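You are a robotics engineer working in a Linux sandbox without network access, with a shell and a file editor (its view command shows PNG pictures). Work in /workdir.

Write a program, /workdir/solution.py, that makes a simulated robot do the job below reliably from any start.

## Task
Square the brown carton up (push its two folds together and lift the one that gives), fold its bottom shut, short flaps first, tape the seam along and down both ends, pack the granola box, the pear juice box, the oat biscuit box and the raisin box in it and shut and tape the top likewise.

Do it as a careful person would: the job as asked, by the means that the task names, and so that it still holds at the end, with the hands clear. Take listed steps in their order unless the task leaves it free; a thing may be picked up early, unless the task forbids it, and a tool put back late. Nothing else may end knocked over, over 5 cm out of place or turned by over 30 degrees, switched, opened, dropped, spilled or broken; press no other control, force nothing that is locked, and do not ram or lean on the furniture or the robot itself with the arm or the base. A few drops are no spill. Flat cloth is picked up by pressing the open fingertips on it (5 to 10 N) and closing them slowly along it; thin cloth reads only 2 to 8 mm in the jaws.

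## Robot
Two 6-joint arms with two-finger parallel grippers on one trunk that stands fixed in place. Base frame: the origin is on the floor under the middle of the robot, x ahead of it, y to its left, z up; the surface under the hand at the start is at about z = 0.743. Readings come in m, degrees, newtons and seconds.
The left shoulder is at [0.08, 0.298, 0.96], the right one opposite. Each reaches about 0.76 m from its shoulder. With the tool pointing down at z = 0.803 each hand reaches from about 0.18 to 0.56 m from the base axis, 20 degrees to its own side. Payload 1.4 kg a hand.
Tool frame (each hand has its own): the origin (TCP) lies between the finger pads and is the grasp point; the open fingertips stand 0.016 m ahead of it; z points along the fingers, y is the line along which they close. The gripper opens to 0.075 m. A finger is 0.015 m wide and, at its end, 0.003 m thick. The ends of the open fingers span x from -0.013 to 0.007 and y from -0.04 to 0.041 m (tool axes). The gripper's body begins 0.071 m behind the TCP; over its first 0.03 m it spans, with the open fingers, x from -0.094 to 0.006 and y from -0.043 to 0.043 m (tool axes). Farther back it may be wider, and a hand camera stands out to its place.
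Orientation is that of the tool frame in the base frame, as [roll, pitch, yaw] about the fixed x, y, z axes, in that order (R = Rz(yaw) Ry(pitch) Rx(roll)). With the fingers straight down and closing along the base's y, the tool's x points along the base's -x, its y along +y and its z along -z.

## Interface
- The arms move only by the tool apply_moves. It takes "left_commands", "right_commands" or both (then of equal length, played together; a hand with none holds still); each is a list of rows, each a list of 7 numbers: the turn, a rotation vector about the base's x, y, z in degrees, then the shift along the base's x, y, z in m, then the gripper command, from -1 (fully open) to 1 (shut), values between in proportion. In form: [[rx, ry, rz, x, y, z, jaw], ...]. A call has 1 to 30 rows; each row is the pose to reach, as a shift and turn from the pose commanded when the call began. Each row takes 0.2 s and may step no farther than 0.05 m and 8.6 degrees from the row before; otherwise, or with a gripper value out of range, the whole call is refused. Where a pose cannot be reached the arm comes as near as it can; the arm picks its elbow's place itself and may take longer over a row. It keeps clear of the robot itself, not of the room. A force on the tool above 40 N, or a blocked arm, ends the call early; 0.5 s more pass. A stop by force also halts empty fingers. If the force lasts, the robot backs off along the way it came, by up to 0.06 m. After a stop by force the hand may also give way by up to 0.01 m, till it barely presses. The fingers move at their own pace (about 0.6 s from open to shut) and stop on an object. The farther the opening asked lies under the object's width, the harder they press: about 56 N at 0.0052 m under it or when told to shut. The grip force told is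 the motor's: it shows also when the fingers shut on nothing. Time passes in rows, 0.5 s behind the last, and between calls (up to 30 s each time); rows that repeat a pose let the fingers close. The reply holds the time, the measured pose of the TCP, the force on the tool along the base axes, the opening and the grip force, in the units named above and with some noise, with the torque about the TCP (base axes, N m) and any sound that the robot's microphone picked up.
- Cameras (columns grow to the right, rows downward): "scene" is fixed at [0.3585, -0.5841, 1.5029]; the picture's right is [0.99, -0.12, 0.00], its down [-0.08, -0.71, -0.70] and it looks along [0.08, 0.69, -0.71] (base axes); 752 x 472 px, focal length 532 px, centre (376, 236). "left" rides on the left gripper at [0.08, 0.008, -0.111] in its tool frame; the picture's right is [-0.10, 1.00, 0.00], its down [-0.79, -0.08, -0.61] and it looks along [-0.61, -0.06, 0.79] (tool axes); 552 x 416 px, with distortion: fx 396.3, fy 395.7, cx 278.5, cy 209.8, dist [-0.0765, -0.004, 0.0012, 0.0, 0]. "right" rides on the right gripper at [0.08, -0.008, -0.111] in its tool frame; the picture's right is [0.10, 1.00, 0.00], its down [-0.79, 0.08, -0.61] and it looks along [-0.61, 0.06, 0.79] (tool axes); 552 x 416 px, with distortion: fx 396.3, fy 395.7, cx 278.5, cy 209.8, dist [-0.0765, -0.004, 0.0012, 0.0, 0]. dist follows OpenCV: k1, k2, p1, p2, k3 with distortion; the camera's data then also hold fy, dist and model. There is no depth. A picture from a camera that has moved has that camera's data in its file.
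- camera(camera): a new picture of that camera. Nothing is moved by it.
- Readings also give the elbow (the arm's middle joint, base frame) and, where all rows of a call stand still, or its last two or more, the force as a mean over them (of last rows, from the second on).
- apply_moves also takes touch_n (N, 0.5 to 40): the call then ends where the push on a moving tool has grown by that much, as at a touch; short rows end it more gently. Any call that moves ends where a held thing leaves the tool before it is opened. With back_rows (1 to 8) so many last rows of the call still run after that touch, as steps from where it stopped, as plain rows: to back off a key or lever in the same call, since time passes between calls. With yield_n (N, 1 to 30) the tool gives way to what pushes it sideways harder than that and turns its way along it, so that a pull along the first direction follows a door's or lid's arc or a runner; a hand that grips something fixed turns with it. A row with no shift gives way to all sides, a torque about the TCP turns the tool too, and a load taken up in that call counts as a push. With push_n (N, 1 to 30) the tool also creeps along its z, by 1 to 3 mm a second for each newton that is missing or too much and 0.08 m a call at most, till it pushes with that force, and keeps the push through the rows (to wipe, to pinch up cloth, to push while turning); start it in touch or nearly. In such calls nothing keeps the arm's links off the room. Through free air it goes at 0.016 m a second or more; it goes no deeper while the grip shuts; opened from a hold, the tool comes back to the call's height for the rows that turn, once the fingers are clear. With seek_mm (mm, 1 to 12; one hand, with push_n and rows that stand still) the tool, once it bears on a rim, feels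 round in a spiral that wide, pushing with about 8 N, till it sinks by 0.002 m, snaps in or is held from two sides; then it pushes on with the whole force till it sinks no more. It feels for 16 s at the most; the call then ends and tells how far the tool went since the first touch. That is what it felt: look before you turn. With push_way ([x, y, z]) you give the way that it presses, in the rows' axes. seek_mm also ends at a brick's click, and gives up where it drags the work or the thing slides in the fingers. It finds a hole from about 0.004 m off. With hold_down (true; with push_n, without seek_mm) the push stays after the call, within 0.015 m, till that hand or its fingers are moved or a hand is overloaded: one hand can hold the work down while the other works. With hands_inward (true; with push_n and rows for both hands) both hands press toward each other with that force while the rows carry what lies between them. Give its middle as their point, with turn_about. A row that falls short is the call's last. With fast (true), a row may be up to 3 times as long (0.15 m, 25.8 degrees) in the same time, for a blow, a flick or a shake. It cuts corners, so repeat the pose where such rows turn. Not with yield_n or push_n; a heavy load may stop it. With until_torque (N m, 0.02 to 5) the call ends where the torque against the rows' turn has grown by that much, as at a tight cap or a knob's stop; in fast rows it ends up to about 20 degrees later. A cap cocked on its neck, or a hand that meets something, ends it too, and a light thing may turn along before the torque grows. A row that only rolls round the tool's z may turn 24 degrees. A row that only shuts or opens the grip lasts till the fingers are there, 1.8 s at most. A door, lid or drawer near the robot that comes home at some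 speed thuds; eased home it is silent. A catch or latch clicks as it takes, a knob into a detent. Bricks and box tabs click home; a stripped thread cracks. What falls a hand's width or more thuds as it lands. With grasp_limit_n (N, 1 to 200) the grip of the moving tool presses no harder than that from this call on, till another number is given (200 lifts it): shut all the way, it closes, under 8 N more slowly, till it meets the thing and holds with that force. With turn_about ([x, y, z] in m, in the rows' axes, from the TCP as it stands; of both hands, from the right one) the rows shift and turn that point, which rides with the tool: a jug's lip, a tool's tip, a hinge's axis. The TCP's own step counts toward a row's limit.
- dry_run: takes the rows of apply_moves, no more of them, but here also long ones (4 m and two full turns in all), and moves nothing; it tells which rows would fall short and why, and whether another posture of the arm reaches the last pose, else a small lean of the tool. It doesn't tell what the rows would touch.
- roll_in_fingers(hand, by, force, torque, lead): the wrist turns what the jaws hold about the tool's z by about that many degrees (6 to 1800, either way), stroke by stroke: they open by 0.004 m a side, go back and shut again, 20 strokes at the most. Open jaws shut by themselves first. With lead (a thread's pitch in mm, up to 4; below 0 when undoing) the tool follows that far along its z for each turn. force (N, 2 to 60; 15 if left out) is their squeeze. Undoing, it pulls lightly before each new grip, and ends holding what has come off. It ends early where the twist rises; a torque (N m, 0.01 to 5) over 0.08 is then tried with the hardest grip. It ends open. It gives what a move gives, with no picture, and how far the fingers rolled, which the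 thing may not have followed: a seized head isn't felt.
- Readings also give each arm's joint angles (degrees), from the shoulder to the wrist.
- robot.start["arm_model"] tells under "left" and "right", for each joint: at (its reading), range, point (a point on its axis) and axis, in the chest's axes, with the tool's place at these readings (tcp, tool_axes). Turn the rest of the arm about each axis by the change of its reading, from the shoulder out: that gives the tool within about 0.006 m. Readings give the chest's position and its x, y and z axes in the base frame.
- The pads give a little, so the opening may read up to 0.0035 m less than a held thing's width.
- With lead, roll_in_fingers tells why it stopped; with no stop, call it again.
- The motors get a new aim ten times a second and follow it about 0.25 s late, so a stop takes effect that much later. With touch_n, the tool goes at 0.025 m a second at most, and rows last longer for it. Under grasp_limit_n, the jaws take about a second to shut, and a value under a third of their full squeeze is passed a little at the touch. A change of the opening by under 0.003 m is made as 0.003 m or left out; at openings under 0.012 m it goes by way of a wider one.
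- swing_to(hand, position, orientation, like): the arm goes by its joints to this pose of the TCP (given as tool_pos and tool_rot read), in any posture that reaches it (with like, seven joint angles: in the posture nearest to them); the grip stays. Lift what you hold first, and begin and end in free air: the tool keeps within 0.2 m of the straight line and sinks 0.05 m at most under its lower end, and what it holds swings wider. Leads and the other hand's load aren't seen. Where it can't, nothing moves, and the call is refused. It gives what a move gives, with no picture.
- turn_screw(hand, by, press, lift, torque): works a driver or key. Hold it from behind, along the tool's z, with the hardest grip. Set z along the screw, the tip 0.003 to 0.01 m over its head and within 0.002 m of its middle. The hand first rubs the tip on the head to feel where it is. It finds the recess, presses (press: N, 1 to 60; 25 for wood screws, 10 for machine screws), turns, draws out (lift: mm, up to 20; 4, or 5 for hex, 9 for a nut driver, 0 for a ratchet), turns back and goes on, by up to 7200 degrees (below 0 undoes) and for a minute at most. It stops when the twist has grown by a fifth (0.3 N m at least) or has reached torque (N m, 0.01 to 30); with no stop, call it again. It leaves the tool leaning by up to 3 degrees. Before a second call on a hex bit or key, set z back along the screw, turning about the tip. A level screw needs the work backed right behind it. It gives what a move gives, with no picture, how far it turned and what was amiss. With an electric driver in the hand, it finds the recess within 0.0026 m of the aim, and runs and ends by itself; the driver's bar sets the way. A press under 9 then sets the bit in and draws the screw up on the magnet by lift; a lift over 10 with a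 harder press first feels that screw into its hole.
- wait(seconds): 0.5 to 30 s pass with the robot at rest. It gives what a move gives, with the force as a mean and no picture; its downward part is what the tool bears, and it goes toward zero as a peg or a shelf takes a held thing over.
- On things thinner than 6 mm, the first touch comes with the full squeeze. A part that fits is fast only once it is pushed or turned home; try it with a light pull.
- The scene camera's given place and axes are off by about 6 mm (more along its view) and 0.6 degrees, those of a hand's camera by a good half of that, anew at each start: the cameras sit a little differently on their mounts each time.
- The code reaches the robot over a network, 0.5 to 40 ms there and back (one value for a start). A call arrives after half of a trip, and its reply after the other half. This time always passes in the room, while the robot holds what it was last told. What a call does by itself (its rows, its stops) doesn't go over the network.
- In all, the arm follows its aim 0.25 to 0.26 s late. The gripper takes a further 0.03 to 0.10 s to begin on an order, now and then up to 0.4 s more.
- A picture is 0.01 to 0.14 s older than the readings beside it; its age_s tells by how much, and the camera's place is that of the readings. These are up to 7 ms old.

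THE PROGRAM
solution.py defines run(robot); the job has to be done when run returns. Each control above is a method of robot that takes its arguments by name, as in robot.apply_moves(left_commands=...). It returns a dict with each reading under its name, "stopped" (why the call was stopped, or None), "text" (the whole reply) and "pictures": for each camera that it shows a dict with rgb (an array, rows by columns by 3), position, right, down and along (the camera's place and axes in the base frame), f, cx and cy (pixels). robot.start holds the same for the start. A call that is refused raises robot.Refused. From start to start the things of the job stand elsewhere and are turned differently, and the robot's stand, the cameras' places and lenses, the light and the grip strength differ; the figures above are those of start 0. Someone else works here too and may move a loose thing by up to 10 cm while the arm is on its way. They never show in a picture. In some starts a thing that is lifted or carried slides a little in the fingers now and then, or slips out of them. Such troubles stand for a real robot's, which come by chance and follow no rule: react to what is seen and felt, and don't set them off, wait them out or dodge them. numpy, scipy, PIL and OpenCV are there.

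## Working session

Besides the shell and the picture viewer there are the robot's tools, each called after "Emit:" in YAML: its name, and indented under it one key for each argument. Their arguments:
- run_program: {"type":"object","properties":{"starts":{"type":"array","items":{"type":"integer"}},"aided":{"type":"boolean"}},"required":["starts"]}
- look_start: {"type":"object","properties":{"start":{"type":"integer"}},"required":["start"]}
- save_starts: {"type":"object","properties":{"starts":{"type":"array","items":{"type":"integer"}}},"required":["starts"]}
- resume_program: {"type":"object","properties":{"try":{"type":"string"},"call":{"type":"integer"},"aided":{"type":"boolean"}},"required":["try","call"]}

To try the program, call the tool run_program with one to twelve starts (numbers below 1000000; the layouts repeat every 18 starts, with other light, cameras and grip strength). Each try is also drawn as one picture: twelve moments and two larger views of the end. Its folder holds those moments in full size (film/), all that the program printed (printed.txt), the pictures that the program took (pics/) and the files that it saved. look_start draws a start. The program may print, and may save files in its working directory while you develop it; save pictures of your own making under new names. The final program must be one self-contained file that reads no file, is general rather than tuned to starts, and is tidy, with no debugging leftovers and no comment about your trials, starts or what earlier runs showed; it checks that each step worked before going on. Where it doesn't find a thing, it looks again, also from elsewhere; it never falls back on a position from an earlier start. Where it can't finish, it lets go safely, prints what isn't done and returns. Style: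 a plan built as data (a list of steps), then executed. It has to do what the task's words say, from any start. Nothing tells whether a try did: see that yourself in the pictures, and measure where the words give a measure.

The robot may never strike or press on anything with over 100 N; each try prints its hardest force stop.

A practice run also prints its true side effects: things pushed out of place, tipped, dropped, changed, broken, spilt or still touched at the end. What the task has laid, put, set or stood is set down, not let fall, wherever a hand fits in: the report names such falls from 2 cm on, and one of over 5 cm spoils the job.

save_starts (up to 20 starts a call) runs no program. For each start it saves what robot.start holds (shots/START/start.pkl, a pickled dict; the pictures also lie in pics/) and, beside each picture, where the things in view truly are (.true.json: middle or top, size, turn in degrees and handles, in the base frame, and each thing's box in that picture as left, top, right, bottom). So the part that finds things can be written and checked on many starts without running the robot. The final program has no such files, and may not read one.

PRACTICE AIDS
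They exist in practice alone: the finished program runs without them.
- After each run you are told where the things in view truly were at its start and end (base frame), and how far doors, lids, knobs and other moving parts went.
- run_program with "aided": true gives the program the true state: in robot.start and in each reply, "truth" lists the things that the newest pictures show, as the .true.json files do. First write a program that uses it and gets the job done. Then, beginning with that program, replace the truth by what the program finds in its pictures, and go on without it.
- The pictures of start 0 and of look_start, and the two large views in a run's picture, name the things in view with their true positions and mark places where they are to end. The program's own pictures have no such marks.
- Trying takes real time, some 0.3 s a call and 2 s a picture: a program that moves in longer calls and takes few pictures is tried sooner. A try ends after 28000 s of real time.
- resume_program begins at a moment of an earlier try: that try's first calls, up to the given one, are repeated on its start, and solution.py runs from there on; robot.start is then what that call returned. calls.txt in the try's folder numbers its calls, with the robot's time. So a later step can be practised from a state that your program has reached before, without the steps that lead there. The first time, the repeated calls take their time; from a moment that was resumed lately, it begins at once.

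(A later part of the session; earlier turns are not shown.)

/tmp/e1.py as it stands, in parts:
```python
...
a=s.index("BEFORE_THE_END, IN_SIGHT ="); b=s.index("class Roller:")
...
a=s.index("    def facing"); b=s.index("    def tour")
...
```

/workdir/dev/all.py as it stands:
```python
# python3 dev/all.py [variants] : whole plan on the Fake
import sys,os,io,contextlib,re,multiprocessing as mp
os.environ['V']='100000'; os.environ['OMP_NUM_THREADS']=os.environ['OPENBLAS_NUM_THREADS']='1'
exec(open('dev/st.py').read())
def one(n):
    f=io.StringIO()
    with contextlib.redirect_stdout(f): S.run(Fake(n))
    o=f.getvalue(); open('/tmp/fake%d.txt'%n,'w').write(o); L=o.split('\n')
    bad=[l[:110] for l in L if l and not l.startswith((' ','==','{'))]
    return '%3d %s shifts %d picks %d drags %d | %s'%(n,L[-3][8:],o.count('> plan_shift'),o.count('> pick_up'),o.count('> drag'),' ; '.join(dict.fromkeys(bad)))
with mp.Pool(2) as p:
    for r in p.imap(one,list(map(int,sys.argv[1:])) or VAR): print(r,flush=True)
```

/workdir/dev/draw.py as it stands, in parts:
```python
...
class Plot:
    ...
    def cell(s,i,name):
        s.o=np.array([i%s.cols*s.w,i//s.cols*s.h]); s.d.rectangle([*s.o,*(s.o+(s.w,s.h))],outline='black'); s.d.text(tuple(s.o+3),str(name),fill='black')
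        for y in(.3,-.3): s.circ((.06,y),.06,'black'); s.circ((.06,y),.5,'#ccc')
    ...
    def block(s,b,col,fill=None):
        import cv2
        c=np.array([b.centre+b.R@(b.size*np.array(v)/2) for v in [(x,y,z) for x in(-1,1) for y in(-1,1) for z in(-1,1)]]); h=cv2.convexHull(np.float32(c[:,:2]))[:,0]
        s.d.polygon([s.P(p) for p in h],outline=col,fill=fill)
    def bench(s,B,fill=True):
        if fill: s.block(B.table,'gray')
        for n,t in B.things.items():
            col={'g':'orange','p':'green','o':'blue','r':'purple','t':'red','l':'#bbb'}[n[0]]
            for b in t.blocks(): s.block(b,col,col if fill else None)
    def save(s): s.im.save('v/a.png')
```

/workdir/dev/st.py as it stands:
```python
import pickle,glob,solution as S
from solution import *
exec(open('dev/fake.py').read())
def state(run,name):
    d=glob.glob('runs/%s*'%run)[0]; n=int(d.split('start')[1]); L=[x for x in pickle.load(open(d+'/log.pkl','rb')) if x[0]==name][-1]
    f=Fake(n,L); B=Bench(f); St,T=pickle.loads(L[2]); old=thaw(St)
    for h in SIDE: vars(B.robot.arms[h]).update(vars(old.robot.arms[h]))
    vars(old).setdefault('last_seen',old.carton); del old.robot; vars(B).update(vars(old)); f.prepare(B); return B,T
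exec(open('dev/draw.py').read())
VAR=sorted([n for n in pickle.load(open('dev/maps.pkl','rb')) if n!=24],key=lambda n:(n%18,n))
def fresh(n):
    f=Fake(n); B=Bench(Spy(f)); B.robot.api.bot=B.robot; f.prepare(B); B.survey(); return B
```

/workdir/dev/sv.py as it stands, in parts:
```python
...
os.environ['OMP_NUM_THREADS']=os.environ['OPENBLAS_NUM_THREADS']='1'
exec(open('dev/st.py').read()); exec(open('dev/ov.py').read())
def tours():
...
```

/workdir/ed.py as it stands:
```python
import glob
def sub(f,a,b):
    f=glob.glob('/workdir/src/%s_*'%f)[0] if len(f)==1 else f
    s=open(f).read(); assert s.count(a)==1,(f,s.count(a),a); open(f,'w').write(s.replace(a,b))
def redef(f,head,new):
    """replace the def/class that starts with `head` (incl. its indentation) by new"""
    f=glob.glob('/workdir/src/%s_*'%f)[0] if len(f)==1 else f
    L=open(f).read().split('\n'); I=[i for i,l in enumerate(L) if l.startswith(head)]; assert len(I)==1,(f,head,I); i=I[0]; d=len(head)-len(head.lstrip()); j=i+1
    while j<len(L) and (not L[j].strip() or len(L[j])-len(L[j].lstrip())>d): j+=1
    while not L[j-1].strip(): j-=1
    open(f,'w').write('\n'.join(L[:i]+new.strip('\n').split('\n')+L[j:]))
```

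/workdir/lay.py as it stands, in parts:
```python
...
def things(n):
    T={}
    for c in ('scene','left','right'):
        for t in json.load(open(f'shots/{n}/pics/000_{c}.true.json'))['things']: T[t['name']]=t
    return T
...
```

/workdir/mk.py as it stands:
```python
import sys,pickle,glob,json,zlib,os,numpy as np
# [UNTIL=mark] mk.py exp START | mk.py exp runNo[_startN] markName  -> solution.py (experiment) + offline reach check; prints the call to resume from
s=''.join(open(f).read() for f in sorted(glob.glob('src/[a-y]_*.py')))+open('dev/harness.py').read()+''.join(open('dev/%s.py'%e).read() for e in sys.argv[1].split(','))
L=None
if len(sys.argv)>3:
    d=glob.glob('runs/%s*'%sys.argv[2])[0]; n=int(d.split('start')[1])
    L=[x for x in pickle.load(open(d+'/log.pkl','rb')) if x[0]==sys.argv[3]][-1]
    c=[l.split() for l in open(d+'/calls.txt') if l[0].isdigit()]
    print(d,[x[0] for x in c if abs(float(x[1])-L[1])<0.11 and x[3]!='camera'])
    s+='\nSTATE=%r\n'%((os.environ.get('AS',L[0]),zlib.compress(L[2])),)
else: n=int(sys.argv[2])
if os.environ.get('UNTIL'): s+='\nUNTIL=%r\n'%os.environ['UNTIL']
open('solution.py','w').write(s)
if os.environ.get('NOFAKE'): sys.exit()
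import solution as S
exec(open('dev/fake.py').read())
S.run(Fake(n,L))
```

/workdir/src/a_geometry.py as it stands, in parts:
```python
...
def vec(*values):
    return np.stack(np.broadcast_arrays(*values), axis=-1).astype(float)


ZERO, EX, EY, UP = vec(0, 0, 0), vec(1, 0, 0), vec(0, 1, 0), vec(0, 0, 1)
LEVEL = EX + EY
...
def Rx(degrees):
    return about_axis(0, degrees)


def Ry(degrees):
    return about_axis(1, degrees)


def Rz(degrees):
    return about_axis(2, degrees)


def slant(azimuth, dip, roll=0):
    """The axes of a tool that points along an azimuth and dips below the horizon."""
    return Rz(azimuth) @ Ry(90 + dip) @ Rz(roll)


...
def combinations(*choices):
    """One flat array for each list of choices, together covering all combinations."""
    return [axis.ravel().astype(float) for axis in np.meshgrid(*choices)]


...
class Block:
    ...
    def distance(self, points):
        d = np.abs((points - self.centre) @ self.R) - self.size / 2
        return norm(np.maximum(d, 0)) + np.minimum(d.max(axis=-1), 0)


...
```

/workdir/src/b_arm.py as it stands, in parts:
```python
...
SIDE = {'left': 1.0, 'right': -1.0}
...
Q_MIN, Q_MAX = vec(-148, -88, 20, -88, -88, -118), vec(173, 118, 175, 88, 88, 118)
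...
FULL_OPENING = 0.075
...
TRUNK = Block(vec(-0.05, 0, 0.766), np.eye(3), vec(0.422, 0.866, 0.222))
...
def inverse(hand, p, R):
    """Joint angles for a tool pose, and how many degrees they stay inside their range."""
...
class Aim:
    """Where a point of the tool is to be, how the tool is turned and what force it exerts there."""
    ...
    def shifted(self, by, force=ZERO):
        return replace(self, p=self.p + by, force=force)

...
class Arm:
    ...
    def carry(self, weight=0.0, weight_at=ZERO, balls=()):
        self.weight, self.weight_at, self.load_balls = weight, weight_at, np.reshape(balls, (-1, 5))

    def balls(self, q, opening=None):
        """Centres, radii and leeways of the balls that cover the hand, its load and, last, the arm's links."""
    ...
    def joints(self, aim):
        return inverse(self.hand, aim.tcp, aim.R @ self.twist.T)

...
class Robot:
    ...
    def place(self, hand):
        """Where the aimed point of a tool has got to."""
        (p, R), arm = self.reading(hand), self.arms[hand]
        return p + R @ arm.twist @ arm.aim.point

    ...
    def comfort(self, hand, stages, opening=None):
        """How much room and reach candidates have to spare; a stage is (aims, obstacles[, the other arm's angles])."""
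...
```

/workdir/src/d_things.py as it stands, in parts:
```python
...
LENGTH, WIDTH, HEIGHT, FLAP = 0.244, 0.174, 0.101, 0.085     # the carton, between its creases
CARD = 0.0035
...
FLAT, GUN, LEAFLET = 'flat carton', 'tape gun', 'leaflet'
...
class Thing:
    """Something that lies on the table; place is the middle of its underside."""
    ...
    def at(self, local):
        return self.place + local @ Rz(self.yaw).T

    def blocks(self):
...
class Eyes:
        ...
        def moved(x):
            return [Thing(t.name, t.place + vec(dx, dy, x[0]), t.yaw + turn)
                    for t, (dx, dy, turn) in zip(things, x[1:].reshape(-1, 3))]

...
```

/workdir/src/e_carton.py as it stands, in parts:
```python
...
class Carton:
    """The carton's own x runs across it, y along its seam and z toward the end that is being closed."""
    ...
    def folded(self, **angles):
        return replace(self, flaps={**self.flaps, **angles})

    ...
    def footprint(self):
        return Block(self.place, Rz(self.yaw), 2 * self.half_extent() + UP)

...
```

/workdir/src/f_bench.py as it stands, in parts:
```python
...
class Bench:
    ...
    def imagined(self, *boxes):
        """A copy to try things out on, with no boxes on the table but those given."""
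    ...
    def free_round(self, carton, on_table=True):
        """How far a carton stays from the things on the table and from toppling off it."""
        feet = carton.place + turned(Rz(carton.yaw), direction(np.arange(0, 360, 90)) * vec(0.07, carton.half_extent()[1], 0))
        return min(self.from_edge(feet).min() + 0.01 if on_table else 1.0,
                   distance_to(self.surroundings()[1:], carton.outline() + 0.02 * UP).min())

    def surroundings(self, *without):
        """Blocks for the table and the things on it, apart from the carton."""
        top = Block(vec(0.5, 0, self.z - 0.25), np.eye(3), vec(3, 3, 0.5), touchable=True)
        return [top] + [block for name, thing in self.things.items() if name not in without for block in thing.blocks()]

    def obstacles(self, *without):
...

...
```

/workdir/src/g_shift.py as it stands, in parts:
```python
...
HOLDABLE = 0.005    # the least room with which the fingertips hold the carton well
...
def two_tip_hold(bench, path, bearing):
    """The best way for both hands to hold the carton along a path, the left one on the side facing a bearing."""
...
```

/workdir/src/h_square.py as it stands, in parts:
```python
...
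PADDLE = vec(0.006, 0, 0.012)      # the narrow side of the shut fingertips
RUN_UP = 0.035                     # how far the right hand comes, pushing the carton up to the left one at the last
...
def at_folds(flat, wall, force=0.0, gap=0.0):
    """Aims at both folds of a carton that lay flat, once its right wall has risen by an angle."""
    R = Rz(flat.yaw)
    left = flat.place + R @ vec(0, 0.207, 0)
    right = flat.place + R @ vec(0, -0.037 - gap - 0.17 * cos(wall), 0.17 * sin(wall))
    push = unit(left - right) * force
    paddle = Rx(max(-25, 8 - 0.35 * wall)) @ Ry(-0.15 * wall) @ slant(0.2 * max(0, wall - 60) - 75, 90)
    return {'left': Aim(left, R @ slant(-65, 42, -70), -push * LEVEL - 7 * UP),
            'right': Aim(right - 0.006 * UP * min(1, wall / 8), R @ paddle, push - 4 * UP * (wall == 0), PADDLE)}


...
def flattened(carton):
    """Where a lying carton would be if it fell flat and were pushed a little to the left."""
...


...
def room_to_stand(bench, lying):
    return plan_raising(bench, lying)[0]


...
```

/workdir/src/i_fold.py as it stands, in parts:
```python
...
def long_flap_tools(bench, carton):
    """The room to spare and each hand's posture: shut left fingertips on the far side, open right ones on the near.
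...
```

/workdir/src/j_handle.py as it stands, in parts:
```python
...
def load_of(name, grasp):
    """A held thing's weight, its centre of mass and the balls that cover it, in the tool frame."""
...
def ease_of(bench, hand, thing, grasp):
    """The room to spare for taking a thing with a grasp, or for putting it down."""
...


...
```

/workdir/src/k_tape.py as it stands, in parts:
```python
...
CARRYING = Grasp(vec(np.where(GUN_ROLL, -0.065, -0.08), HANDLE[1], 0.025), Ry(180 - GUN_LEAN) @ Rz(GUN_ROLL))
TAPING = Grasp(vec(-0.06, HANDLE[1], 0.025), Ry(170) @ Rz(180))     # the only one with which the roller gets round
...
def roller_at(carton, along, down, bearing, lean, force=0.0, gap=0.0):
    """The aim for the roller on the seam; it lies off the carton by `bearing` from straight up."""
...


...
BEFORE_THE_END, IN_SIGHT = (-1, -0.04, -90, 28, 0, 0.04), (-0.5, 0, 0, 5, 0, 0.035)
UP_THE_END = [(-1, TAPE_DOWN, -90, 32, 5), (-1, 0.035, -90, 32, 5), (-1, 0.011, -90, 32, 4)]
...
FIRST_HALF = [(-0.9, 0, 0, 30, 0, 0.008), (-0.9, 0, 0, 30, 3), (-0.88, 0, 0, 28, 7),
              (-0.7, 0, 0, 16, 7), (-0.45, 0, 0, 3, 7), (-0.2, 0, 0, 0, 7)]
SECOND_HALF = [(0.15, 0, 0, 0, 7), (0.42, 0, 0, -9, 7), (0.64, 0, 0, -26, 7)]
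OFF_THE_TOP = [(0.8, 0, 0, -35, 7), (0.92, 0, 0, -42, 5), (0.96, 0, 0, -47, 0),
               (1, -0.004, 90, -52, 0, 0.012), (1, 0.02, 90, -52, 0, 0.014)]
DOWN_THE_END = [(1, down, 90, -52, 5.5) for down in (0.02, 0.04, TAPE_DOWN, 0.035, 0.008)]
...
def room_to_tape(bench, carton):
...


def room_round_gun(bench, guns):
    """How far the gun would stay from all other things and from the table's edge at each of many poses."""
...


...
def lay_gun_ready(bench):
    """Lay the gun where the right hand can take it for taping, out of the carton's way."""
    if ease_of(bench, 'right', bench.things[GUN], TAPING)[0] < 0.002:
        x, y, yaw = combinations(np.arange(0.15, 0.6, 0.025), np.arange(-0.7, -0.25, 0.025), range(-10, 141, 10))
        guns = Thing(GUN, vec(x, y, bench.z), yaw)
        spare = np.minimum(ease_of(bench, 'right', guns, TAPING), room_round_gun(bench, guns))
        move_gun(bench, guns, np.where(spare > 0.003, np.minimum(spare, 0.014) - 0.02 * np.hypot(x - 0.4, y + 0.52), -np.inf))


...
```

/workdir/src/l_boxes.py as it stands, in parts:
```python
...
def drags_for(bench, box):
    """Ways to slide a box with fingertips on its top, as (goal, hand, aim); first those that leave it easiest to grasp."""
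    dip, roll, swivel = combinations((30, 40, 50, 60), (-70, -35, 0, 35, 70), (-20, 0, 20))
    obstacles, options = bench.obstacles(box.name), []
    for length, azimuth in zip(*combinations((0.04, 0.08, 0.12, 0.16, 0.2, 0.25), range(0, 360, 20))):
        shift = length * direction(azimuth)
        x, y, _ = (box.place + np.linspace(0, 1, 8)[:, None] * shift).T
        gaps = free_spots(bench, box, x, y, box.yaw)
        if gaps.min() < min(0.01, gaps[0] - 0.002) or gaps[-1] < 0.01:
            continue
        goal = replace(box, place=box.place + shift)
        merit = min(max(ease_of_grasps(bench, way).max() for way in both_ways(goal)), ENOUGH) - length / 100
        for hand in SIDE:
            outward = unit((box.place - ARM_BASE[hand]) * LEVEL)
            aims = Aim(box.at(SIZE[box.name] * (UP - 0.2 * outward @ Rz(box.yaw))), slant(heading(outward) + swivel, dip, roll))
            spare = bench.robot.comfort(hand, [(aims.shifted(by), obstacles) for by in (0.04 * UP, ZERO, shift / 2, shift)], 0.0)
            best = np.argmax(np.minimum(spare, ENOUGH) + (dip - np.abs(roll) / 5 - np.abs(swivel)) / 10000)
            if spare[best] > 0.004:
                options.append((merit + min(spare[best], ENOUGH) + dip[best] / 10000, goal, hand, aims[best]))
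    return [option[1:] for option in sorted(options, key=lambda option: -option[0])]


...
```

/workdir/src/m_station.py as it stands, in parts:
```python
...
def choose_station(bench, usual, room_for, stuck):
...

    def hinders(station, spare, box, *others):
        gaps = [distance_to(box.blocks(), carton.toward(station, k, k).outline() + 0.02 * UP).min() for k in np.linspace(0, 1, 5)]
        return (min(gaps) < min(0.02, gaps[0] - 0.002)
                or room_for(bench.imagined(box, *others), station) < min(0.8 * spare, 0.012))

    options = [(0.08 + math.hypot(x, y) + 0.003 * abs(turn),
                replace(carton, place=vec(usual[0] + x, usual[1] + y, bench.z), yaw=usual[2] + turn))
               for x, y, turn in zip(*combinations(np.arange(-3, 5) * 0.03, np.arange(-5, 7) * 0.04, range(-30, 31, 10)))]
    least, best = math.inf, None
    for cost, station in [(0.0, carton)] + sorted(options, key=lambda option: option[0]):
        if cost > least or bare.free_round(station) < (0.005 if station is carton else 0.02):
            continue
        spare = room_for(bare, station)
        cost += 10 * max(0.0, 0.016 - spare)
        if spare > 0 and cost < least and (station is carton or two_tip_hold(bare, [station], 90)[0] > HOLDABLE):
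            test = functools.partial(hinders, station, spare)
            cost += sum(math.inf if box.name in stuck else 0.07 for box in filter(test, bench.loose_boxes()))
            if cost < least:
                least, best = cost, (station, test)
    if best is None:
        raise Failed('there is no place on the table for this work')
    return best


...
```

```bash
cd /workdir && cat > /tmp/e.py <<'EOF'
exec(open('ed.py').read())
sub('h',"""    paddle = Rx(max(-25, 8 - 0.35 * wall)) @ Ry(-0.15 * wall) @ slant(0.2 * max(0, wall - 60) - 75, 90)
    return {'left': Aim(left, R @ slant(-65, 42, -70), -push * LEVEL - 7 * UP),
            'right': Aim(right - 0.006 * UP * min(1, wall / 8), R @ paddle, push - 4 * UP * (wall == 0), PADDLE)}""",
"""    paddle = R @ Rx(max(-25, 8 - 0.35 * wall)) @ Ry(-0.15 * wall) @ slant(0.2 * max(0, wall - 60) - 75, 90)
    wrist_roll = inverse('right', right - paddle @ PADDLE, paddle)[0][5]
    paddle = paddle @ Rz(np.clip(Q_MAX[5] - 11 - wrist_roll, -0.3 * wall, 0))
    return {'left': Aim(left, R @ slant(-65, 42, -70), -push * LEVEL - 7 * UP),
            'right': Aim(right - 0.006 * UP * min(1, wall / 8), paddle, push - 4 * UP * (wall == 0), PADDLE)}""")
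sub('m',"""        if cost > least or bare.free_round(station) < (0.005 if station is carton else 0.02):
            continue
        spare = room_for(bare, station)
        cost += 10 * max(0.0, 0.016 - spare)
        if spare > 0 and cost < least and (station is carton or two_tip_hold(bare, [station], 90)[0] > HOLDABLE):
            test = functools.partial(hinders, station, spare)
""","""        if cost > least or bare.free_round(station) < (0.005 if station is carton else 0.02):
            continue
        spare = room_for(bare, station)
        cost += 10 * max(0.0, 0.016 - spare)
        if spare > 0 and cost < least:
            test = functools.partial(hinders, station, spare)
            cost += 100 * max(0.0, HOLDABLE - two_tip_hold(bare, [station], 90)[0]) * (station is not carton)
""")
EOF
python3 /tmp/e.py; NOFAKE=1 python3 mk.py p 0; python3 dev/all.py 7 11; for n in 7 11; do grep -E "> (choose|drag|pick_up|put_down|plan_shift)|== mark" /tmp/fake$n.txt | cut -c1-150 | head -32; done
```

```text
  7 end 355.1 cpu 13 shifts 4 picks 0 drags 1 | tape the bottom: there is no place for the tape gun ; GAVE UP (Failed) at tape
 11 end 61.7 cpu 4 shifts 0 picks 0 drags 0 | square the carton up: there is no place on the table for this work ; GAVE UP (Failed) at square
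== mark survey 2.5 cpu 0
  > choose_station (0.50 0.07 63) -> (0.45 0.00 20) spare 0.014 
  > plan_shift (0.50 0.07 63) -> (0.44 0.03 20)
  > plan_shift (0.44 0.03 20) -> (0.45 0.00 20)
== mark square 93.1 cpu 1
  > choose_station (0.39 0.15 20) -> (0.39 0.15 20) spare 0.025 
== mark stand 113.4 cpu 2
  > choose_station (0.37 0.08 10) -> (0.37 0.08 10) spare 0.011 
  > choose_station (0.37 0.08 10) -> (0.37 0.08 10) spare 0.015 
  > choose_station (0.37 0.08 10) -> (0.46 -0.02 0) spare 0.054 
  > plan_shift (0.37 0.08 10) -> (0.46 -0.02 0)
== mark shorts 192.3 cpu 4
  > choose_station (0.46 -0.02 0) -> (0.43 0.01 56) spare 0.016 
  > plan_shift (0.46 -0.02 0) -> (0.43 0.01 56)
  > choose_station (0.43 0.01 56) -> (0.43 0.01 56) spare 0.024 
== mark longs 278.8 cpu 7
  > choose_station (0.43 0.01 56) -> (0.43 0.01 56) spare 0.016 
  > drag tape gun (0.73 -0.12 54) -> (0.66 -0.12 54) right z [ 0.61  0.19 -0.77] nx -0.06
== mark fail1 299.7 cpu 8
== mark rec1 309.6 cpu 8
  > choose_station (0.43 0.01 56) -> (0.43 0.01 56) spare 0.016 
== mark fail2 309.6 cpu 9
== mark rec2 316.1 cpu 9
  > choose_station (0.43 0.01 56) -> (0.43 0.01 56) spare 0.016 
== mark fail3 316.1 cpu 9
== mark rec3 322.6 cpu 10
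  > choose_station (0.43 0.01 56) -> (0.43 0.01 56) spare 0.016 
== mark fail4 322.6 cpu 10
== mark rec4 329.1 cpu 10
  > choose_station (0.43 0.01 56) -> (0.43 0.01 56) spare 0.016 
== mark fail5 329.1 cpu 11
== mark rec5 335.6 cpu 11
== mark survey 3.3 cpu 0
== mark fail1 3.3 cpu 0
== mark rec1 10.6 cpu 1
== mark fail2 10.6 cpu 1
== mark rec2 17.9 cpu 1
== mark fail3 17.9 cpu 1
== mark rec3 25.2 cpu 1
== mark fail4 25.2 cpu 2
== mark rec4 32.5 cpu 2
== mark fail5 32.5 cpu 2
== mark rec5 39.8 cpu 2
== mark fail6 39.8 cpu 3
== mark rec6 47.1 cpu 3
== mark fail7 47.1 cpu 3
== mark rec7 54.4 cpu 3
== mark fail8 54.4 cpu 4
== mark rec8 61.7 cpu 4
== mark end 61.7 cpu 4
```

```bash
cd /workdir && cat > /tmp/t1.py <<'EOF'
import os; os.environ['V']='0'
exec(open('dev/st.py').read())
B=fresh(11); bare=B.imagined(); c=B.carton
R=[]
for x,y,t in zip(*combinations(np.arange(-5,5)*.03,np.arange(-3,9)*.04,range(-60,31,10))):
    s=replace(c,place=vec(.45+x,-.2+y,B.z),yaw=t)
    if bare.free_round(s)<.0: continue
    flat, leftward = flattened(s), s.R[:, 1]
    tube = replace(flat.moved(0.15 * leftward), skew=0.0)
    stages = [at_folds(flat, 0, gap=RUN_UP), *(at_folds(flat, wall) for wall in (0, 50, 100, 140))]
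    parts=[bare.robot.comfort(hand, [(stage[hand].shifted(-0.01 * UP), bare.surroundings()[1:]) for stage in stages], 0.0)[0] for hand in SIDE]+[bare.free_round(s),bare.free_round(flat.moved(0.09 * leftward), on_table=False), bare.free_round(tube)]
    if min(parts)>-.02: parts.append(room_to_stand(bare,tube))
    R.append((round(min(parts[:5]),3),round(.45+x,2),round(-.2+y,2),t,np.round(parts,3),B.robot.arms['right'].joints(stages[-1]['right'].shifted(-.01*UP))[0].round()))
for r in sorted(R,key=lambda r:-r[0])[:8]: print('  ',*r)
P=Plot(2,2,420)
P.cell(0,11); P.bench(B); P.block(B.carton.footprint(),'brown')
B=fresh(7); P.cell(1,7); P.bench(B); B.carton=Carton(vec(.43,.01,B.z),56,0,0).folded(left=88,right=88,near=50,far=50); P.block(B.carton.footprint(),'brown')
x, y, yaw = combinations(np.arange(0.15, 0.8, 0.025), np.arange(-0.7, 0.1, 0.025), range(-180, 180, 10))
guns = Thing(GUN, vec(x, y, B.z), yaw); a,b=ease_of(B, 'right', guns, TAPING), room_round_gun(B, guns)
cc=np.array([ease_of(B,'right',guns,g) for g in CARRYING])
m=np.minimum(a,b)
for i in np.argsort(-m)[:10]: print(x[i].round(3),y[i].round(3),yaw[i],a[i].round(3),b[i].round(3),cc[:,i].round(3))
i=m.argmax()
for bl in Thing(GUN,guns.place[i],yaw[i]).blocks(): P.block(bl,'black')
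g=B.things[GUN]; print(ease_of(B,'right',replace(g,place=g.place-.07*EX),CARRYING))
P.save()
EOF
python3 /tmp/t1.py
```

```text
   0.013 0.33 -0.08 -10.0 [0.071 0.013 0.014 0.066 0.03  0.024] [ 54.  51.  61.  81.  30. 106.]
   0.008 0.3 -0.12 -10.0 [0.041 0.021 0.008 0.059 0.029 0.02 ] [ 55.  39.  82.  72.  30. 106.]
   0.007 0.33 -0.12 -20.0 [0.086 0.014 0.007 0.044 0.076 0.027] [ 48.  49.  66.  81.  29. 106.]
   0.006 0.3 -0.08 -10.0 [0.041 0.015 0.033 0.086 0.006 0.02 ] [ 57.  48.  67.  80.  29. 106.]
   0.005 0.3 -0.16 -10.0 [0.041 0.014 0.005 0.034 0.053 0.02 ] [ 51.  31.  95.  65.  30. 106.]
   0.004 0.3 -0.12 -20.0 [0.087 0.004 0.025 0.064 0.051 0.027] [ 51.  45.  73.  80.  28. 106.]
   0.001 0.3 -0.16 -20.0 [0.091 0.009 0.001 0.038 0.075 0.027] [ 48.  37.  86.  72.  29. 106.]
   0.001 0.36 -0.12 -20.0 [0.085 0.009 0.001 0.026 0.082 0.027] [ 46.  53.  57.  84.  29. 106.]
0.575 -0.175 80.0 0.023 0.022 [ 0.005 -0.012 -0.029  0.019  0.029  0.024 -0.012 -0.026]
0.6 -0.2 70.0 0.022 0.017 [-0.012 -0.027 -0.053  0.016  0.035  0.023 -0.013 -0.048]
0.6 -0.175 70.0 0.017 0.032 [-0.012 -0.03  -0.059  0.017  0.04   0.018 -0.016 -0.053]
0.65 -0.225 -50.0 0.012 0.021 [-0.016 -0.04  -0.07  -0.034 -0.022  0.009 -0.025 -0.064]
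0.625 -0.275 -60.0 0.026 0.012 [-0.001 -0.012 -0.033 -0.019 -0.025  0.021  0.004 -0.029]
0.575 -0.2 80.0 0.021 0.012 [ 0.006 -0.012 -0.022  0.017  0.025  0.022  0.002 -0.02 ]
0.575 -0.175 70.0 0.017 0.011 [ 0.021 -0.012 -0.03   0.041  0.042  0.018  0.005 -0.025]
0.6 -0.15 70.0 0.011 0.033 [-0.012 -0.036 -0.066  0.017  0.042  0.012 -0.02  -0.06 ]
0.575 -0.15 70.0 0.011 0.013 [ 0.018 -0.012 -0.038  0.041  0.042  0.012 -0.001 -0.031]
0.625 -0.25 -60.0 0.01 0.018 [-0.015 -0.012 -0.034 -0.031 -0.022  0.006 -0.012 -0.03 ]
[-0.056 -0.094 -0.139 -0.012  0.034 -0.029 -0.07  -0.128]
```

View /workdir/v/a.png

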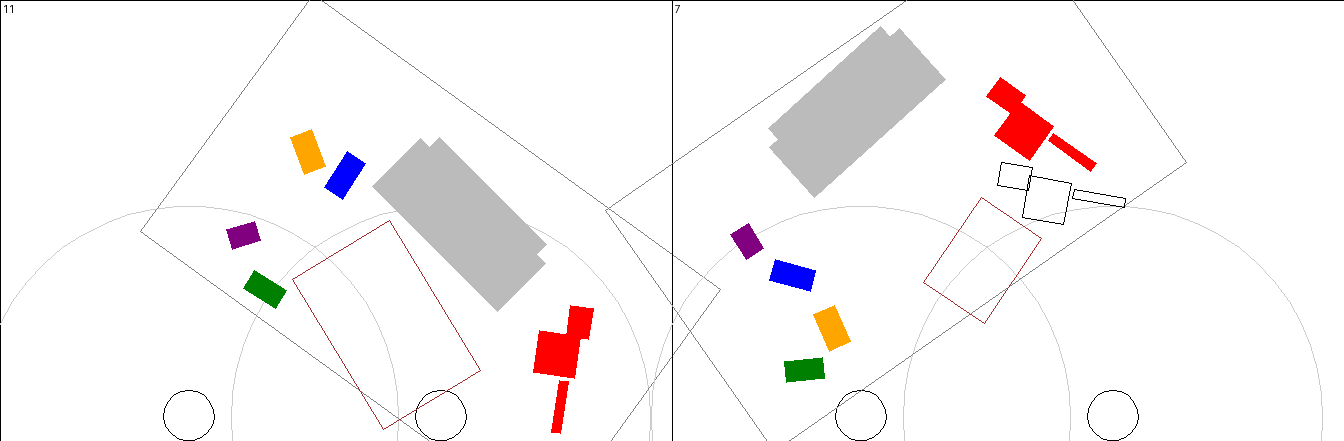

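```bash
cd /workdir && cat > /tmp/e.py <<'EOF'
exec(open('ed.py').read())
sub('m',"np.arange(-3, 5) * 0.03, np.arange(-5, 7) * 0.04","np.arange(-5, 5) * 0.03, np.arange(-5, 7) * 0.04")
sub('m',"""        if cost > least or bare.free_round(station) < (0.005 if station is carton else 0.02):
            continue
        spare = room_for(bare, station)
        cost += 10 * max(0.0, 0.016 - spare)
""","""        if cost > least or (free := bare.free_round(station) + 0.01 * (station is carton)) < 0.012:
            continue
        spare = room_for(bare, station)
        cost += 10 * (max(0.0, 0.016 - spare) + max(0.0, 0.02 - free))
""")
sub('k',"np.arange(0.15, 0.6, 0.025), np.arange(-0.7, -0.25, 0.025)","np.arange(0.15, 0.63, 0.025), np.arange(-0.7, -0.14, 0.025)")
EOF
python3 /tmp/e.py; NOFAKE=1 python3 mk.py p 0; python3 dev/all.py 7 11; for n in 7 11; do grep -E "> (choose|drag|pick_up|put_down|plan_shift)|== mark" /tmp/fake$n.txt | cut -c1-110 | awk '/fail2/{exit}1' | tail -32; done
```

```text
  7 end 658.0 cpu 24 shifts 6 picks 6 drags 1 | pack a box: no box can be grasped ; GAVE UP (Failed) at pack4
 11 end 1807.3 cpu 82 shifts 7 picks 17 drags 2 | tape the top: the left arm finds no free way ; GAVE UP (Failed) at tape2
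== mark shorts 185.2 cpu 4
  > choose_station (0.46 -0.02 0) -> (0.43 0.01 56) spare 0.016 
  > plan_shift (0.46 -0.02 0) -> (0.43 0.01 56)
  > choose_station (0.43 0.01 56) -> (0.43 0.01 56) spare 0.024 
== mark longs 272.3 cpu 7
  > choose_station (0.43 0.01 56) -> (0.43 0.01 56) spare 0.016 
  > drag tape gun (0.73 -0.12 54) -> (0.66 -0.12 54) right z [ 0.61  0.19 -0.77] nx -0.06
  > pick_up tape gun (0.66 -0.12 54) off -0.080 dip 56
  > put_down (0.60 -0.20 70)
  > pick_up tape gun (0.60 -0.20 70) off -0.060 dip 80
  > put_down (0.60 -0.20 70)
== mark tape 407.7 cpu 10
  > choose_station (0.43 0.01 56) -> (0.44 0.00 10) spare 0.012 
  > plan_shift (0.43 0.01 56) -> (0.44 0.00 10)
  > choose_station (0.44 0.00 10) -> (0.44 0.00 10) spare 0.009 
== mark flip 467.3 cpu 12
  > choose_station (0.44 0.00 10) -> (0.50 0.01 -40) spare 0.018 
  > plan_shift (0.44 0.00 10) -> (0.50 0.01 -40)
  > pick_up oat biscuit box (0.39 0.46 75) off -0.015 dip 70
== mark pack1 522.8 cpu 14
  > choose_station (0.50 0.01 -40) -> (0.50 0.01 -40) spare 0.018 
  > pick_up raisin box (0.47 0.57 31) off 0.015 dip 55
== mark pack2 558.5 cpu 15
  > choose_station (0.50 0.01 -40) -> (0.50 0.01 -40) spare 0.020 
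  > pick_up granola box (0.27 0.37 24) off 0.015 dip 90
  > put_down (0.38 0.43 22)
  > pick_up granola box (0.38 0.43 22) off 0.000 dip 60
== mark pack3 606.0 cpu 16
  > choose_station (0.50 0.01 -40) -> (0.50 0.01 -40) spare 0.020 
== mark fail1 606.0 cpu 17
== mark rec1 612.5 cpu 17
  > choose_station (0.50 0.01 -40) -> (0.50 0.01 -40) spare 0.020 
  > choose_station (0.38 0.00 0) -> (0.38 -0.03 -40) spare 0.018 
  > plan_shift (0.38 0.00 0) -> (0.38 -0.03 -40)
  > pick_up raisin box (0.57 0.09 -22) off 0.000 dip 70
== mark pack1 567.1 cpu 18
  > choose_station (0.38 -0.03 -40) -> (0.38 -0.03 -40) spare 0.018 
  > pick_up pear juice box (0.60 0.19 -12) off 0.000 dip 65
== mark pack2 599.1 cpu 18
  > choose_station (0.38 -0.03 -40) -> (0.38 -0.03 -40) spare 0.018 
  > pick_up oat biscuit box (0.55 0.29 -1) off -0.015 dip 70
== mark pack3 630.7 cpu 19
  > choose_station (0.38 -0.03 -40) -> (0.38 -0.03 -40) spare 0.018 
  > drag granola box (0.69 0.02 20) -> (0.67 0.14 20) left z [ 0.7  -0.31 -0.64] nx -0.77
  > pick_up granola box (0.67 0.14 20) off 0.000 dip 45
  > put_down (0.55 0.27 -4)
  > pick_up granola box (0.55 0.27 -4) off -0.015 dip 70
== mark pack4 698.1 cpu 20
  > choose_station (0.38 -0.03 -40) -> (0.38 -0.03 -40) spare 0.021 
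  > choose_station (0.38 -0.03 -40) -> (0.38 -0.03 -40) spare 0.021 
  > choose_station (0.38 -0.03 -40) -> (0.43 -0.06 0) spare 0.038 
  > plan_shift (0.38 -0.03 -40) -> (0.43 -0.06 0)
== mark shorts2 779.6 cpu 22
  > choose_station (0.43 -0.06 0) -> (0.40 0.01 56) spare 0.000 
  > plan_shift (0.43 -0.06 0) -> (0.40 0.01 56)
  > choose_station (0.40 0.01 56) -> (0.40 0.01 56) spare 0.023 
== mark longs2 867.1 cpu 29
  > choose_station (0.40 0.01 56) -> (0.40 0.01 56) spare 0.000 
  > pick_up tape gun (0.17 -0.58 351) off -0.060 dip 80
== mark fail1 945.9 cpu 33
  > put_down (0.17 -0.58 351)
== mark rec1 984.4 cpu 36
  > choose_station (0.40 0.01 56) -> (0.40 0.01 56) spare 0.000 
  > pick_up tape gun (0.17 -0.58 351) off -0.060 dip 80
```

```bash
cd /workdir && cat > /tmp/e.py <<'EOF'
exec(open('ed.py').read())
sub('l',"combinations((30, 40, 50, 60), (-70","combinations((30, 40, 50, 60, 80, 100, 120), (-70")
sub('l',"(dip - np.abs(roll) / 5 - np.abs(swivel)) / 10000)","(steep - np.abs(roll) / 5 - np.abs(swivel)) / 10000)")
sub('l',"+ dip[best] / 10000,","+ steep[best] / 10000,")
sub('l',"    obstacles, options = bench.obstacles(box.name), []\n","    obstacles, steep, options = bench.obstacles(box.name), -np.abs(dip - 80), []\n")
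EOF
python3 /tmp/e.py; NOFAKE=1 python3 mk.py p 0
cat > /tmp/t1.py <<'EOF'
import os; os.environ['V']='0'
exec(open('dev/st.py').read())
B=fresh(11); bare=B.imagined(); c=replace(B.carton,tip=0.,skew=0.).folded(left=86,right=86,near=28); bare.carton=c
nol=B.imagined(); del nol.things[LEAFLET]; nol.carton=c
R=[]
for x,y,t in zip(*combinations(np.arange(.25,.56,.03),np.arange(-.3,.22,.04),range(26,87,10))):
    s=replace(c,place=vec(x,y,B.z),yaw=t)
    if bare.free_round(s)<.005: continue
    r=room_to_tape(bare,s)
    if r>-.02: R.append((round(r,3),round(x,2),round(y,2),t,round(bare.free_round(s),3),round(room_to_tape(nol,s),3),round(long_flap_tools(bare,s)[0],3),[round(two_tip_hold(bare,[s],b)[0],3) for b in (90,0,180)]))
for r in sorted(R,key=lambda r:-r[0])[:14]: print('  ',*r)
EOF
python3 /tmp/t1.py | sed 's/np.float64//g'
```

```text
   0.021 0.34 -0.06 46.0 0.04 0.021 0.021 [(0.016), (0.02), (-0.019)]
   0.021 0.34 -0.06 56.0 0.038 0.021 0.022 [(0.009), (0.023), (-0.002)]
   0.021 0.37 -0.06 66.0 0.065 0.021 0.022 [(0.005), (0.02), (-0.008)]
   0.021 0.34 -0.02 56.0 0.015 0.021 0.021 [(0.015), (0.02), (-0.024)]
   0.021 0.37 -0.02 56.0 0.039 0.021 0.021 [(0.004), (0.02), (-0.022)]
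   0.021 0.37 -0.02 66.0 0.042 0.021 0.022 [(0.005), (0.02), (-0.012)]
   0.021 0.4 -0.02 56.0 0.063 0.021 0.021 [(0.006), (0.02), (-0.033)]
   0.021 0.37 0.02 66.0 0.018 0.021 0.022 [(0.005), (0.02), (-0.019)]
   0.02 0.37 -0.06 56.0 0.063 0.021 0.021 [(0.006), (0.02), (-0.001)]
   0.017 0.34 -0.1 66.0 0.065 0.017 0.022 [(0.005), (0.02), (-0.001)]
   0.017 0.34 -0.06 66.0 0.041 0.017 0.022 [(0.005), (0.02), (-0.0)]
   0.017 0.37 -0.06 46.0 0.064 0.018 0.021 [(0.016), (0.02), (-0.025)]
   0.017 0.34 -0.02 66.0 0.017 0.017 0.022 [(0.004), (0.02), (-0.0)]
   0.016 0.31 -0.1 36.0 0.044 0.016 0.021 [(0.016), (0.015), (-0.001)]
```

```bash
cd /workdir && sed -i 's/tip=0.,skew=0.)/tip=0.,skew=0.,based=True)/; s/if r>-.02/if r>-.05/' /tmp/t1.py && cat >> /tmp/t1.py <<'EOF'
def why(s):
    robot=bare.imagined().robot; arm=robot.arms['right']; arm.carry(*load_of(GUN,TAPING)); arm.opening=0.
    for m in [BEFORE_THE_END]+UP_THE_END[::2] + FIRST_HALF[1::2]+SECOND_HALF[::2] + OFF_THE_TOP[2:4] + DOWN_THE_END[2:3]:
        q,sl=arm.joints(roller_at(s,*m)); ce,r,l=arm.balls(q)
        G=np.array([b.distance(ce)-r+l*b.touchable for b in [TRUNK]+bare.surroundings(GUN)]); i=np.unravel_index(G.argmin(),G.shape)
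        print(m,q.round(),sl.round(1),i,G.min().round(3))
why(replace(c,place=vec(.34,-.06,B.z),yaw=46))
EOF
python3 /tmp/t1.py | sed 's/np.float64//g; s/np.int64//g'
```

```text
   0.001 0.43 0.02 56.0 0.064 0.001 0.021 [(0.005), (0.02), (-0.073)]
   -0.0 0.25 -0.14 46.0 0.014 -0.0 -0.004 [(-0.0), (-0.0), (-0.005)]
   -0.0 0.34 -0.02 36.0 0.021 -0.0 0.019 [(0.019), (0.014), (-0.007)]
   0.0 0.37 -0.02 56.0 0.039 0.0 0.022 [(0.013), (0.023), (-0.012)]
   0.0 0.37 0.02 56.0 0.016 0.0 0.021 [(0.013), (0.02), (-0.041)]
   0.0 0.4 0.02 56.0 0.04 0.0 0.021 [(0.01), (0.02), (-0.057)]
   0.0 0.4 0.02 66.0 0.043 0.0 0.022 [(0.005), (0.02), (-0.012)]
   0.0 0.4 0.06 66.0 0.019 0.0 0.022 [(0.005), (0.02), (-0.059)]
   -0.0 0.43 0.06 36.0 0.047 -0.0 0.012 [(0.019), (0.014), (-0.126)]
   -0.0 0.43 0.06 56.0 0.041 -0.0 0.021 [(0.005), (0.02), (-0.115)]
   -0.0 0.46 0.06 46.0 0.066 -0.0 0.016 [(0.016), (0.014), (-0.16)]
   -0.0 0.43 0.1 36.0 0.023 -0.0 0.01 [(0.02), (0.008), (-0.15)]
   -0.0 0.46 0.1 36.0 0.047 -0.0 0.01 [(0.016), (0.008), (-0.181)]
   -0.0 0.52 0.1 46.0 0.091 -0.0 0.01 [(0.005), (-0.0), (-0.242)]
(-1, -0.04, -90, 28, 0, 0.04) [-14.  20.  98.  -9. -63.  11.] 25.0 ((2), (13)) 0.016
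(-1, 0.059, -90, 32, 5) [-12.  28. 117. -36. -62.  16.] 26.0 ((2), (13)) -0.007
(-1, 0.011, -90, 32, 4) [-12.  21. 113. -26. -62.  16.] 26.0 ((2), (13)) 0.017
(-0.9, 0, 0, 30, 3) [ -9.  13. 117. -23. -59.  16.] 28.8 ((2), (13)) 0.055
(-0.7, 0, 0, 16, 7) [ -1.  -3. 127. -19. -48.   5.] 39.6 ((2), (13)) 0.104
(-0.2, 0, 0, 0, 7) [ 23. -24. 139. -14. -23.  -4.] 35.9 ((0), (25)) 0.135
(0.15, 0, 0, 0, 7) [ 33. -27. 141. -14. -12.  -2.] 33.8 ((0), (25)) 0.132
(0.64, 0, 0, -26, 7) [ 78. -18. 138. -20.  36. -20.] 36.6 ((0), (14)) 0.09
(0.96, 0, 0, -47, 0) [ 97.   7. 128. -33.  57. -37.] 30.6 ((0), (14)) 0.056
(1, -0.004, 90, -52, 0, 0.012) [101.  17. 122. -36.  63. -41.] 25.5 ((0), (14)) 0.034
(1, 0.059, 90, -52, 5.5) [100.  26. 129. -52.  61. -41.] 26.5 ((0), (13)) -0.007
```

```bash
cd /workdir && cat > /tmp/t1.py <<'EOF'
import os; os.environ['V']='0'
exec(open('dev/st.py').read())
B=fresh(11); bench=B.imagined(); c=replace(B.carton,tip=0.,skew=0.,based=True).folded(left=86,right=86,near=28); bench.carton=c
for x,y,t in ((.37,-.02,56),(.4,.02,56),(.37,-.06,46),(.43,-.15,46)):
    carton=replace(c,place=vec(x,y,B.z),yaw=t)
    robot, around = bench.imagined().robot, bench.surroundings(GUN)
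    robot.arms['right'].carry(*load_of(GUN, TAPING)); robot.arms['right'].opening = 0.0
    choices = [((0, 0.075), (-90, 55, 0), combinations((0, -15, 15, 30), (0, 10, -7), (0,)), FULL_OPENING, UP_THE_END[::2] + FIRST_HALF[1::2]),
               ((0.07, 0.05), (-150, 25, -70), combinations(range(-15, 61, 15), (0, 10, 20, -7), (0, 35, 70)), 0.0, SECOND_HALF[::2] + OFF_THE_TOP[2:4] + DOWN_THE_END[2:3]),
               ((0.07, 0.0), (-150, 25, -70), combinations(range(-45, 61, 15), (0, 10, 20, -7), (0, 35, 70)), 0.0, SECOND_HALF[::2] + OFF_THE_TOP[2:4] + DOWN_THE_END[2:3]),
               ((0.07, 0.05), (-150, 25, -70), combinations(range(-45, 61, 15), (0, 10, 20, 30,-7), (-30,0, 35, 70,100)), 0.0, SECOND_HALF[::2] + OFF_THE_TOP[2:4] + DOWN_THE_END[2:3])]
    shut=around + carton.shut().blocks(); print(x,y,t)
    for spot, posture, changes, opening, marks in choices:
        robot.arms['left'].opening = opening
        aims = Aim(carton.at(*spot, HEIGHT / 2 + CARD), carton.R @ slant(*(vec(*changes) + posture).T))
        way = [roller_at(carton, *mark) for mark in marks]
        parts=np.array([robot.comfort('left',[s]) for s in [(aims, shut)] + [(aims, [], robot.arms['right'].joints(aim)[0]) for aim in way]])
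        b=parts.min(axis=0).argmax(); print('  ',vec(*changes)[b],parts[:,b].round(3),robot.arms['left'].joints(aims[b])[0].round(),robot.comfort('right', [(aim, around) for aim in way]).round(3))
EOF
python3 /tmp/t1.py
```

```text
0.37 -0.02 56
   [ 0. 10.  0.] [0.031 0.047 0.047 0.047 0.047 0.037] [-50.  13. 118.  25.  -7. -15.] [0.003]
   [-15.  20.   0.] [0.024 0.037 0.031 0.051 0.034 0.051] [-19.  36.  92.  51.  45.  20.] [0.]
   [-15.  10.  70.] [0.026 0.028 0.024 0.049 0.033 0.049] [-20.  38.  90.  51.  55.  88.] [0.]
   [-30.  30. -30.] [0.024 0.032 0.031 0.043 0.032 0.043] [-22.  45.  77.  67.  34.   4.] [0.]
0.4 0.02 56
   [ 0. 10.  0.] [0.031 0.065 0.065 0.065 0.065 0.037] [-41.  11. 120.  24.  -3.  -7.] [0.01]
   [-15.   0.   0.] [0.018 0.028 0.028 0.028 0.012 0.018] [-7. 53. 76. 74. 63. 46.] [0.]
   [-15.   0.   0.] [0.018 0.018 0.018 0.018 0.014 0.011] [-10.  63.  56.  79.  64.  40.] [0.]
   [-15.   0. -30.] [0.017 0.027 0.027 0.027 0.017 0.019] [-6. 57. 74. 74. 62. 18.] [0.]
0.37 -0.06 46
   [15. 10.  0.] [0.031 0.048 0.048 0.048 0.048 0.034] [-53.  19. 110.  28. -10. -22.] [-0.025]
   [15.  0. 35.] [0.02  0.039 0.03  0.048 0.02  0.047] [-20.  27. 121.  -5.  58.  13.] [0.]
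   [ 0. -7.  0.] [0.016 0.028 0.034 0.034 0.016 0.028] [-20.  52.  83.  29.  71.   3.] [0.]
   [15.  0. 35.] [0.02  0.039 0.03  0.048 0.02  0.047] [-20.  27. 121.  -5.  58.  13.] [0.]
0.43 -0.15 46
   [ 0. 10.  0.] [0.031 0.09  0.09  0.09  0.09  0.037] [-52.  41.  76.  38.  -3.  -7.] [-0.091]
   [ 0. 20.  0.] [0.024 0.032 0.03  0.031 0.03  0.032] [-30.  60.  51.  54.  43.  -2.] [0.004]
   [15. 10. 35.] [0.023 0.026 0.033 0.034 0.033 0.056] [-31.  53.  69.  21.  44.   7.] [0.004]
   [ 0. 20.  0.] [0.024 0.032 0.03  0.031 0.03  0.032] [-30.  60.  51.  54.  43.  -2.] [0.004]
```

```bash
cd /workdir && cat > /tmp/t1.py <<'EOF'
import os; os.environ['V']='0'
exec(open('dev/st.py').read())
B=fresh(11); bare=B.imagined(); c=replace(B.carton,tip=0.,skew=0.,based=True).folded(left=86,right=86,near=28); bare.carton=c
for x,y,t in ((.37,-.02,56),(.43,-.15,46),(.4,-.19,40)):
    s=replace(c,place=vec(x,y,B.z),yaw=t)
    robot=bare.imagined().robot; arm=robot.arms['right']; arm.carry(*load_of(GUN,TAPING)); arm.opening=0.
    for m in UP_THE_END[:1]+ DOWN_THE_END[2:3]:
        q,sl=arm.joints(roller_at(s,*m)); ce,r,l=arm.balls(q)
        G=np.array([b.distance(ce)-r+l*b.touchable for b in [TRUNK]+bare.surroundings(GUN)])
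        print(m,q.round(),sl.round(1),G.argmin(axis=1),G.min(axis=1).round(3),np.sort(G[1])[:4].round(3),np.argsort(G[1])[:4])
EOF
python3 /tmp/t1.py; grep -n "no free way" -B3 /tmp/fake11.txt | head; sed -n 308,355p src/b_arm.py
```

```text
(-1, 0.059, -90, 32, 5) [ -2.  41.  93. -26. -62.  16.] 25.7 [25 14 13 13] [0.118 0.06  0.003 0.036] [0.06  0.062 0.122 0.179] [14 13 11 12]
(1, 0.059, 90, -52, 5.5) [ 98.  23. 135. -59.  50. -45.] 29.4 [11 14 14 25] [0.    0.069 0.36  0.402] [0.069 0.113 0.13  0.172] [14 13 11  3]
(-1, 0.059, -90, 32, 5) [-20.  48.  79. -12. -69.   9.] 18.8 [25 14 14 13] [ 0.109  0.06  -0.038 -0.091] [0.06  0.062 0.122 0.179] [14 13 11 12]
(1, 0.059, 90, -52, 5.5) [ 85.  13. 152. -66.  46. -46.] 22.0 [11 14 14 14] [0.004 0.069 0.231 0.309] [0.069 0.113 0.13  0.172] [14 13 11  3]
(-1, 0.059, -90, 32, 5) [-28.  40.  92. -15. -71.   6.] 16.7 [25 14 14 13] [ 0.119  0.06  -0.032 -0.091] [0.06  0.062 0.122 0.179] [14 13 11 12]
(1, 0.059, 90, -52, 5.5) [ 88.  11. 153. -64.  55. -43.] 21.6 [11 14 14 14] [0.    0.069 0.224 0.301] [0.069 0.113 0.13  0.172] [14 13 11  3]
79-== mark longs2 867.1 cpu 29
80-  > choose_station (0.40 0.01 56) -> (0.40 0.01 56) spare 0.000 
81-  > pick_up tape gun (0.17 -0.58 351) off -0.060 dip 80
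82:tape the top: the left arm finds no free way
--
85-== mark rec1 984.4 cpu 36
86-  > choose_station (0.40 0.01 56) -> (0.40 0.01 56) spare 0.000 
87-  > pick_up tape gun (0.17 -0.58 351) off -0.060 dip 80
88:tape the top: the left arm finds no free way
--
    def route(self, hand, goal, obstacles, other, clearance=0.025):
        """Joint angles that lead to the goal with room to spare, by way of up to two corners."""
        start = self.arms[hand].q
        at_start, at_goal = self.room(hand, np.array([start, goal]), obstacles, other) - 0.003

        def clear(a, b):
            q = np.linspace(a, b, int(norm((b - a) * SWEEP) / 0.015) + 2)
            needed = np.minimum(at_start + 0.1 * norm((q - start) * SWEEP), at_goal + 0.1 * norm((q - goal) * SWEEP))
            return np.all(self.room(hand, q, obstacles, other) >= np.minimum(needed, clearance))

        if clear(start, goal):
            return [start, goal]
        scatter = self.random.normal(0, (0.6, 0.6, 0.7, 1, 1, 1), (1200, 6)) * np.linspace(8, 70, 1200)[:, None]
        corners = np.clip(start + (goal - start) * self.random.uniform(size=(1200, 1)) + scatter,
                          Q_MIN + (50, 30, 18, 4, 4, 4), Q_MAX - (80, 20, 14, 4, 4, 4))
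        from_start, from_goal = [], [goal]
        for q in corners[self.room(hand, corners, obstacles, other) > clearance]:
            if clear(start, q):
                from_start.append(q)
                for corner in from_goal[:8]:
                    if clear(q, corner):
                        return [start, q, corner, goal]
            elif clear(q, goal):
                from_goal.append(q)
                for corner in from_start[:8]:
                    if clear(corner, q):
                        return [start, corner, q, goal]
        raise Failed(f'the {hand} arm finds no free way')

    def travel(self, obstacles, opening=None, pace=1.0, **goals):
        """Go to aims through free air: both hands at once where they stay apart, else in the order given."""
        ends, ways = {hand: arm.q for hand, arm in self.arms.items()}, {}
        for hand, goal in goals.items():
            arm = self.arms[hand]
            final = arm.opening if opening is None else opening
            arm.opening, ends[hand] = max(arm.opening, final), arm.solve(goal)
            corners = self.route(hand, ends[hand], obstacles, ends[OTHER[hand]])
            arm.opening = final
            counts = np.ceil(np.max(np.abs(np.diff(corners, axis=0)) / (5, 6, 7, 7, 7, 8), axis=1) / pace).astype(int)
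            ways[hand] = np.vstack([np.linspace(a, b, n, endpoint=False) for a, b, n in zip(corners, corners[1:], counts)]
                                   + [ends[hand]])
        self.relax(*goals)
        rows = np.arange(max(map(len, ways.values())))
        at_once = len(ways) < 2 or self.apart(**{h: q[np.minimum(rows, len(q) - 1)] for h, q in ways.items()}).min() > 0.04
        paths = {hand: [self.arms[hand].aim_at(q) for q in way[1:-1]] + [goals[hand]] for hand, way in ways.items()}
        for group in [paths] if at_once else [{hand: path} for hand, path in paths.items()]:
            self.play(group)
```

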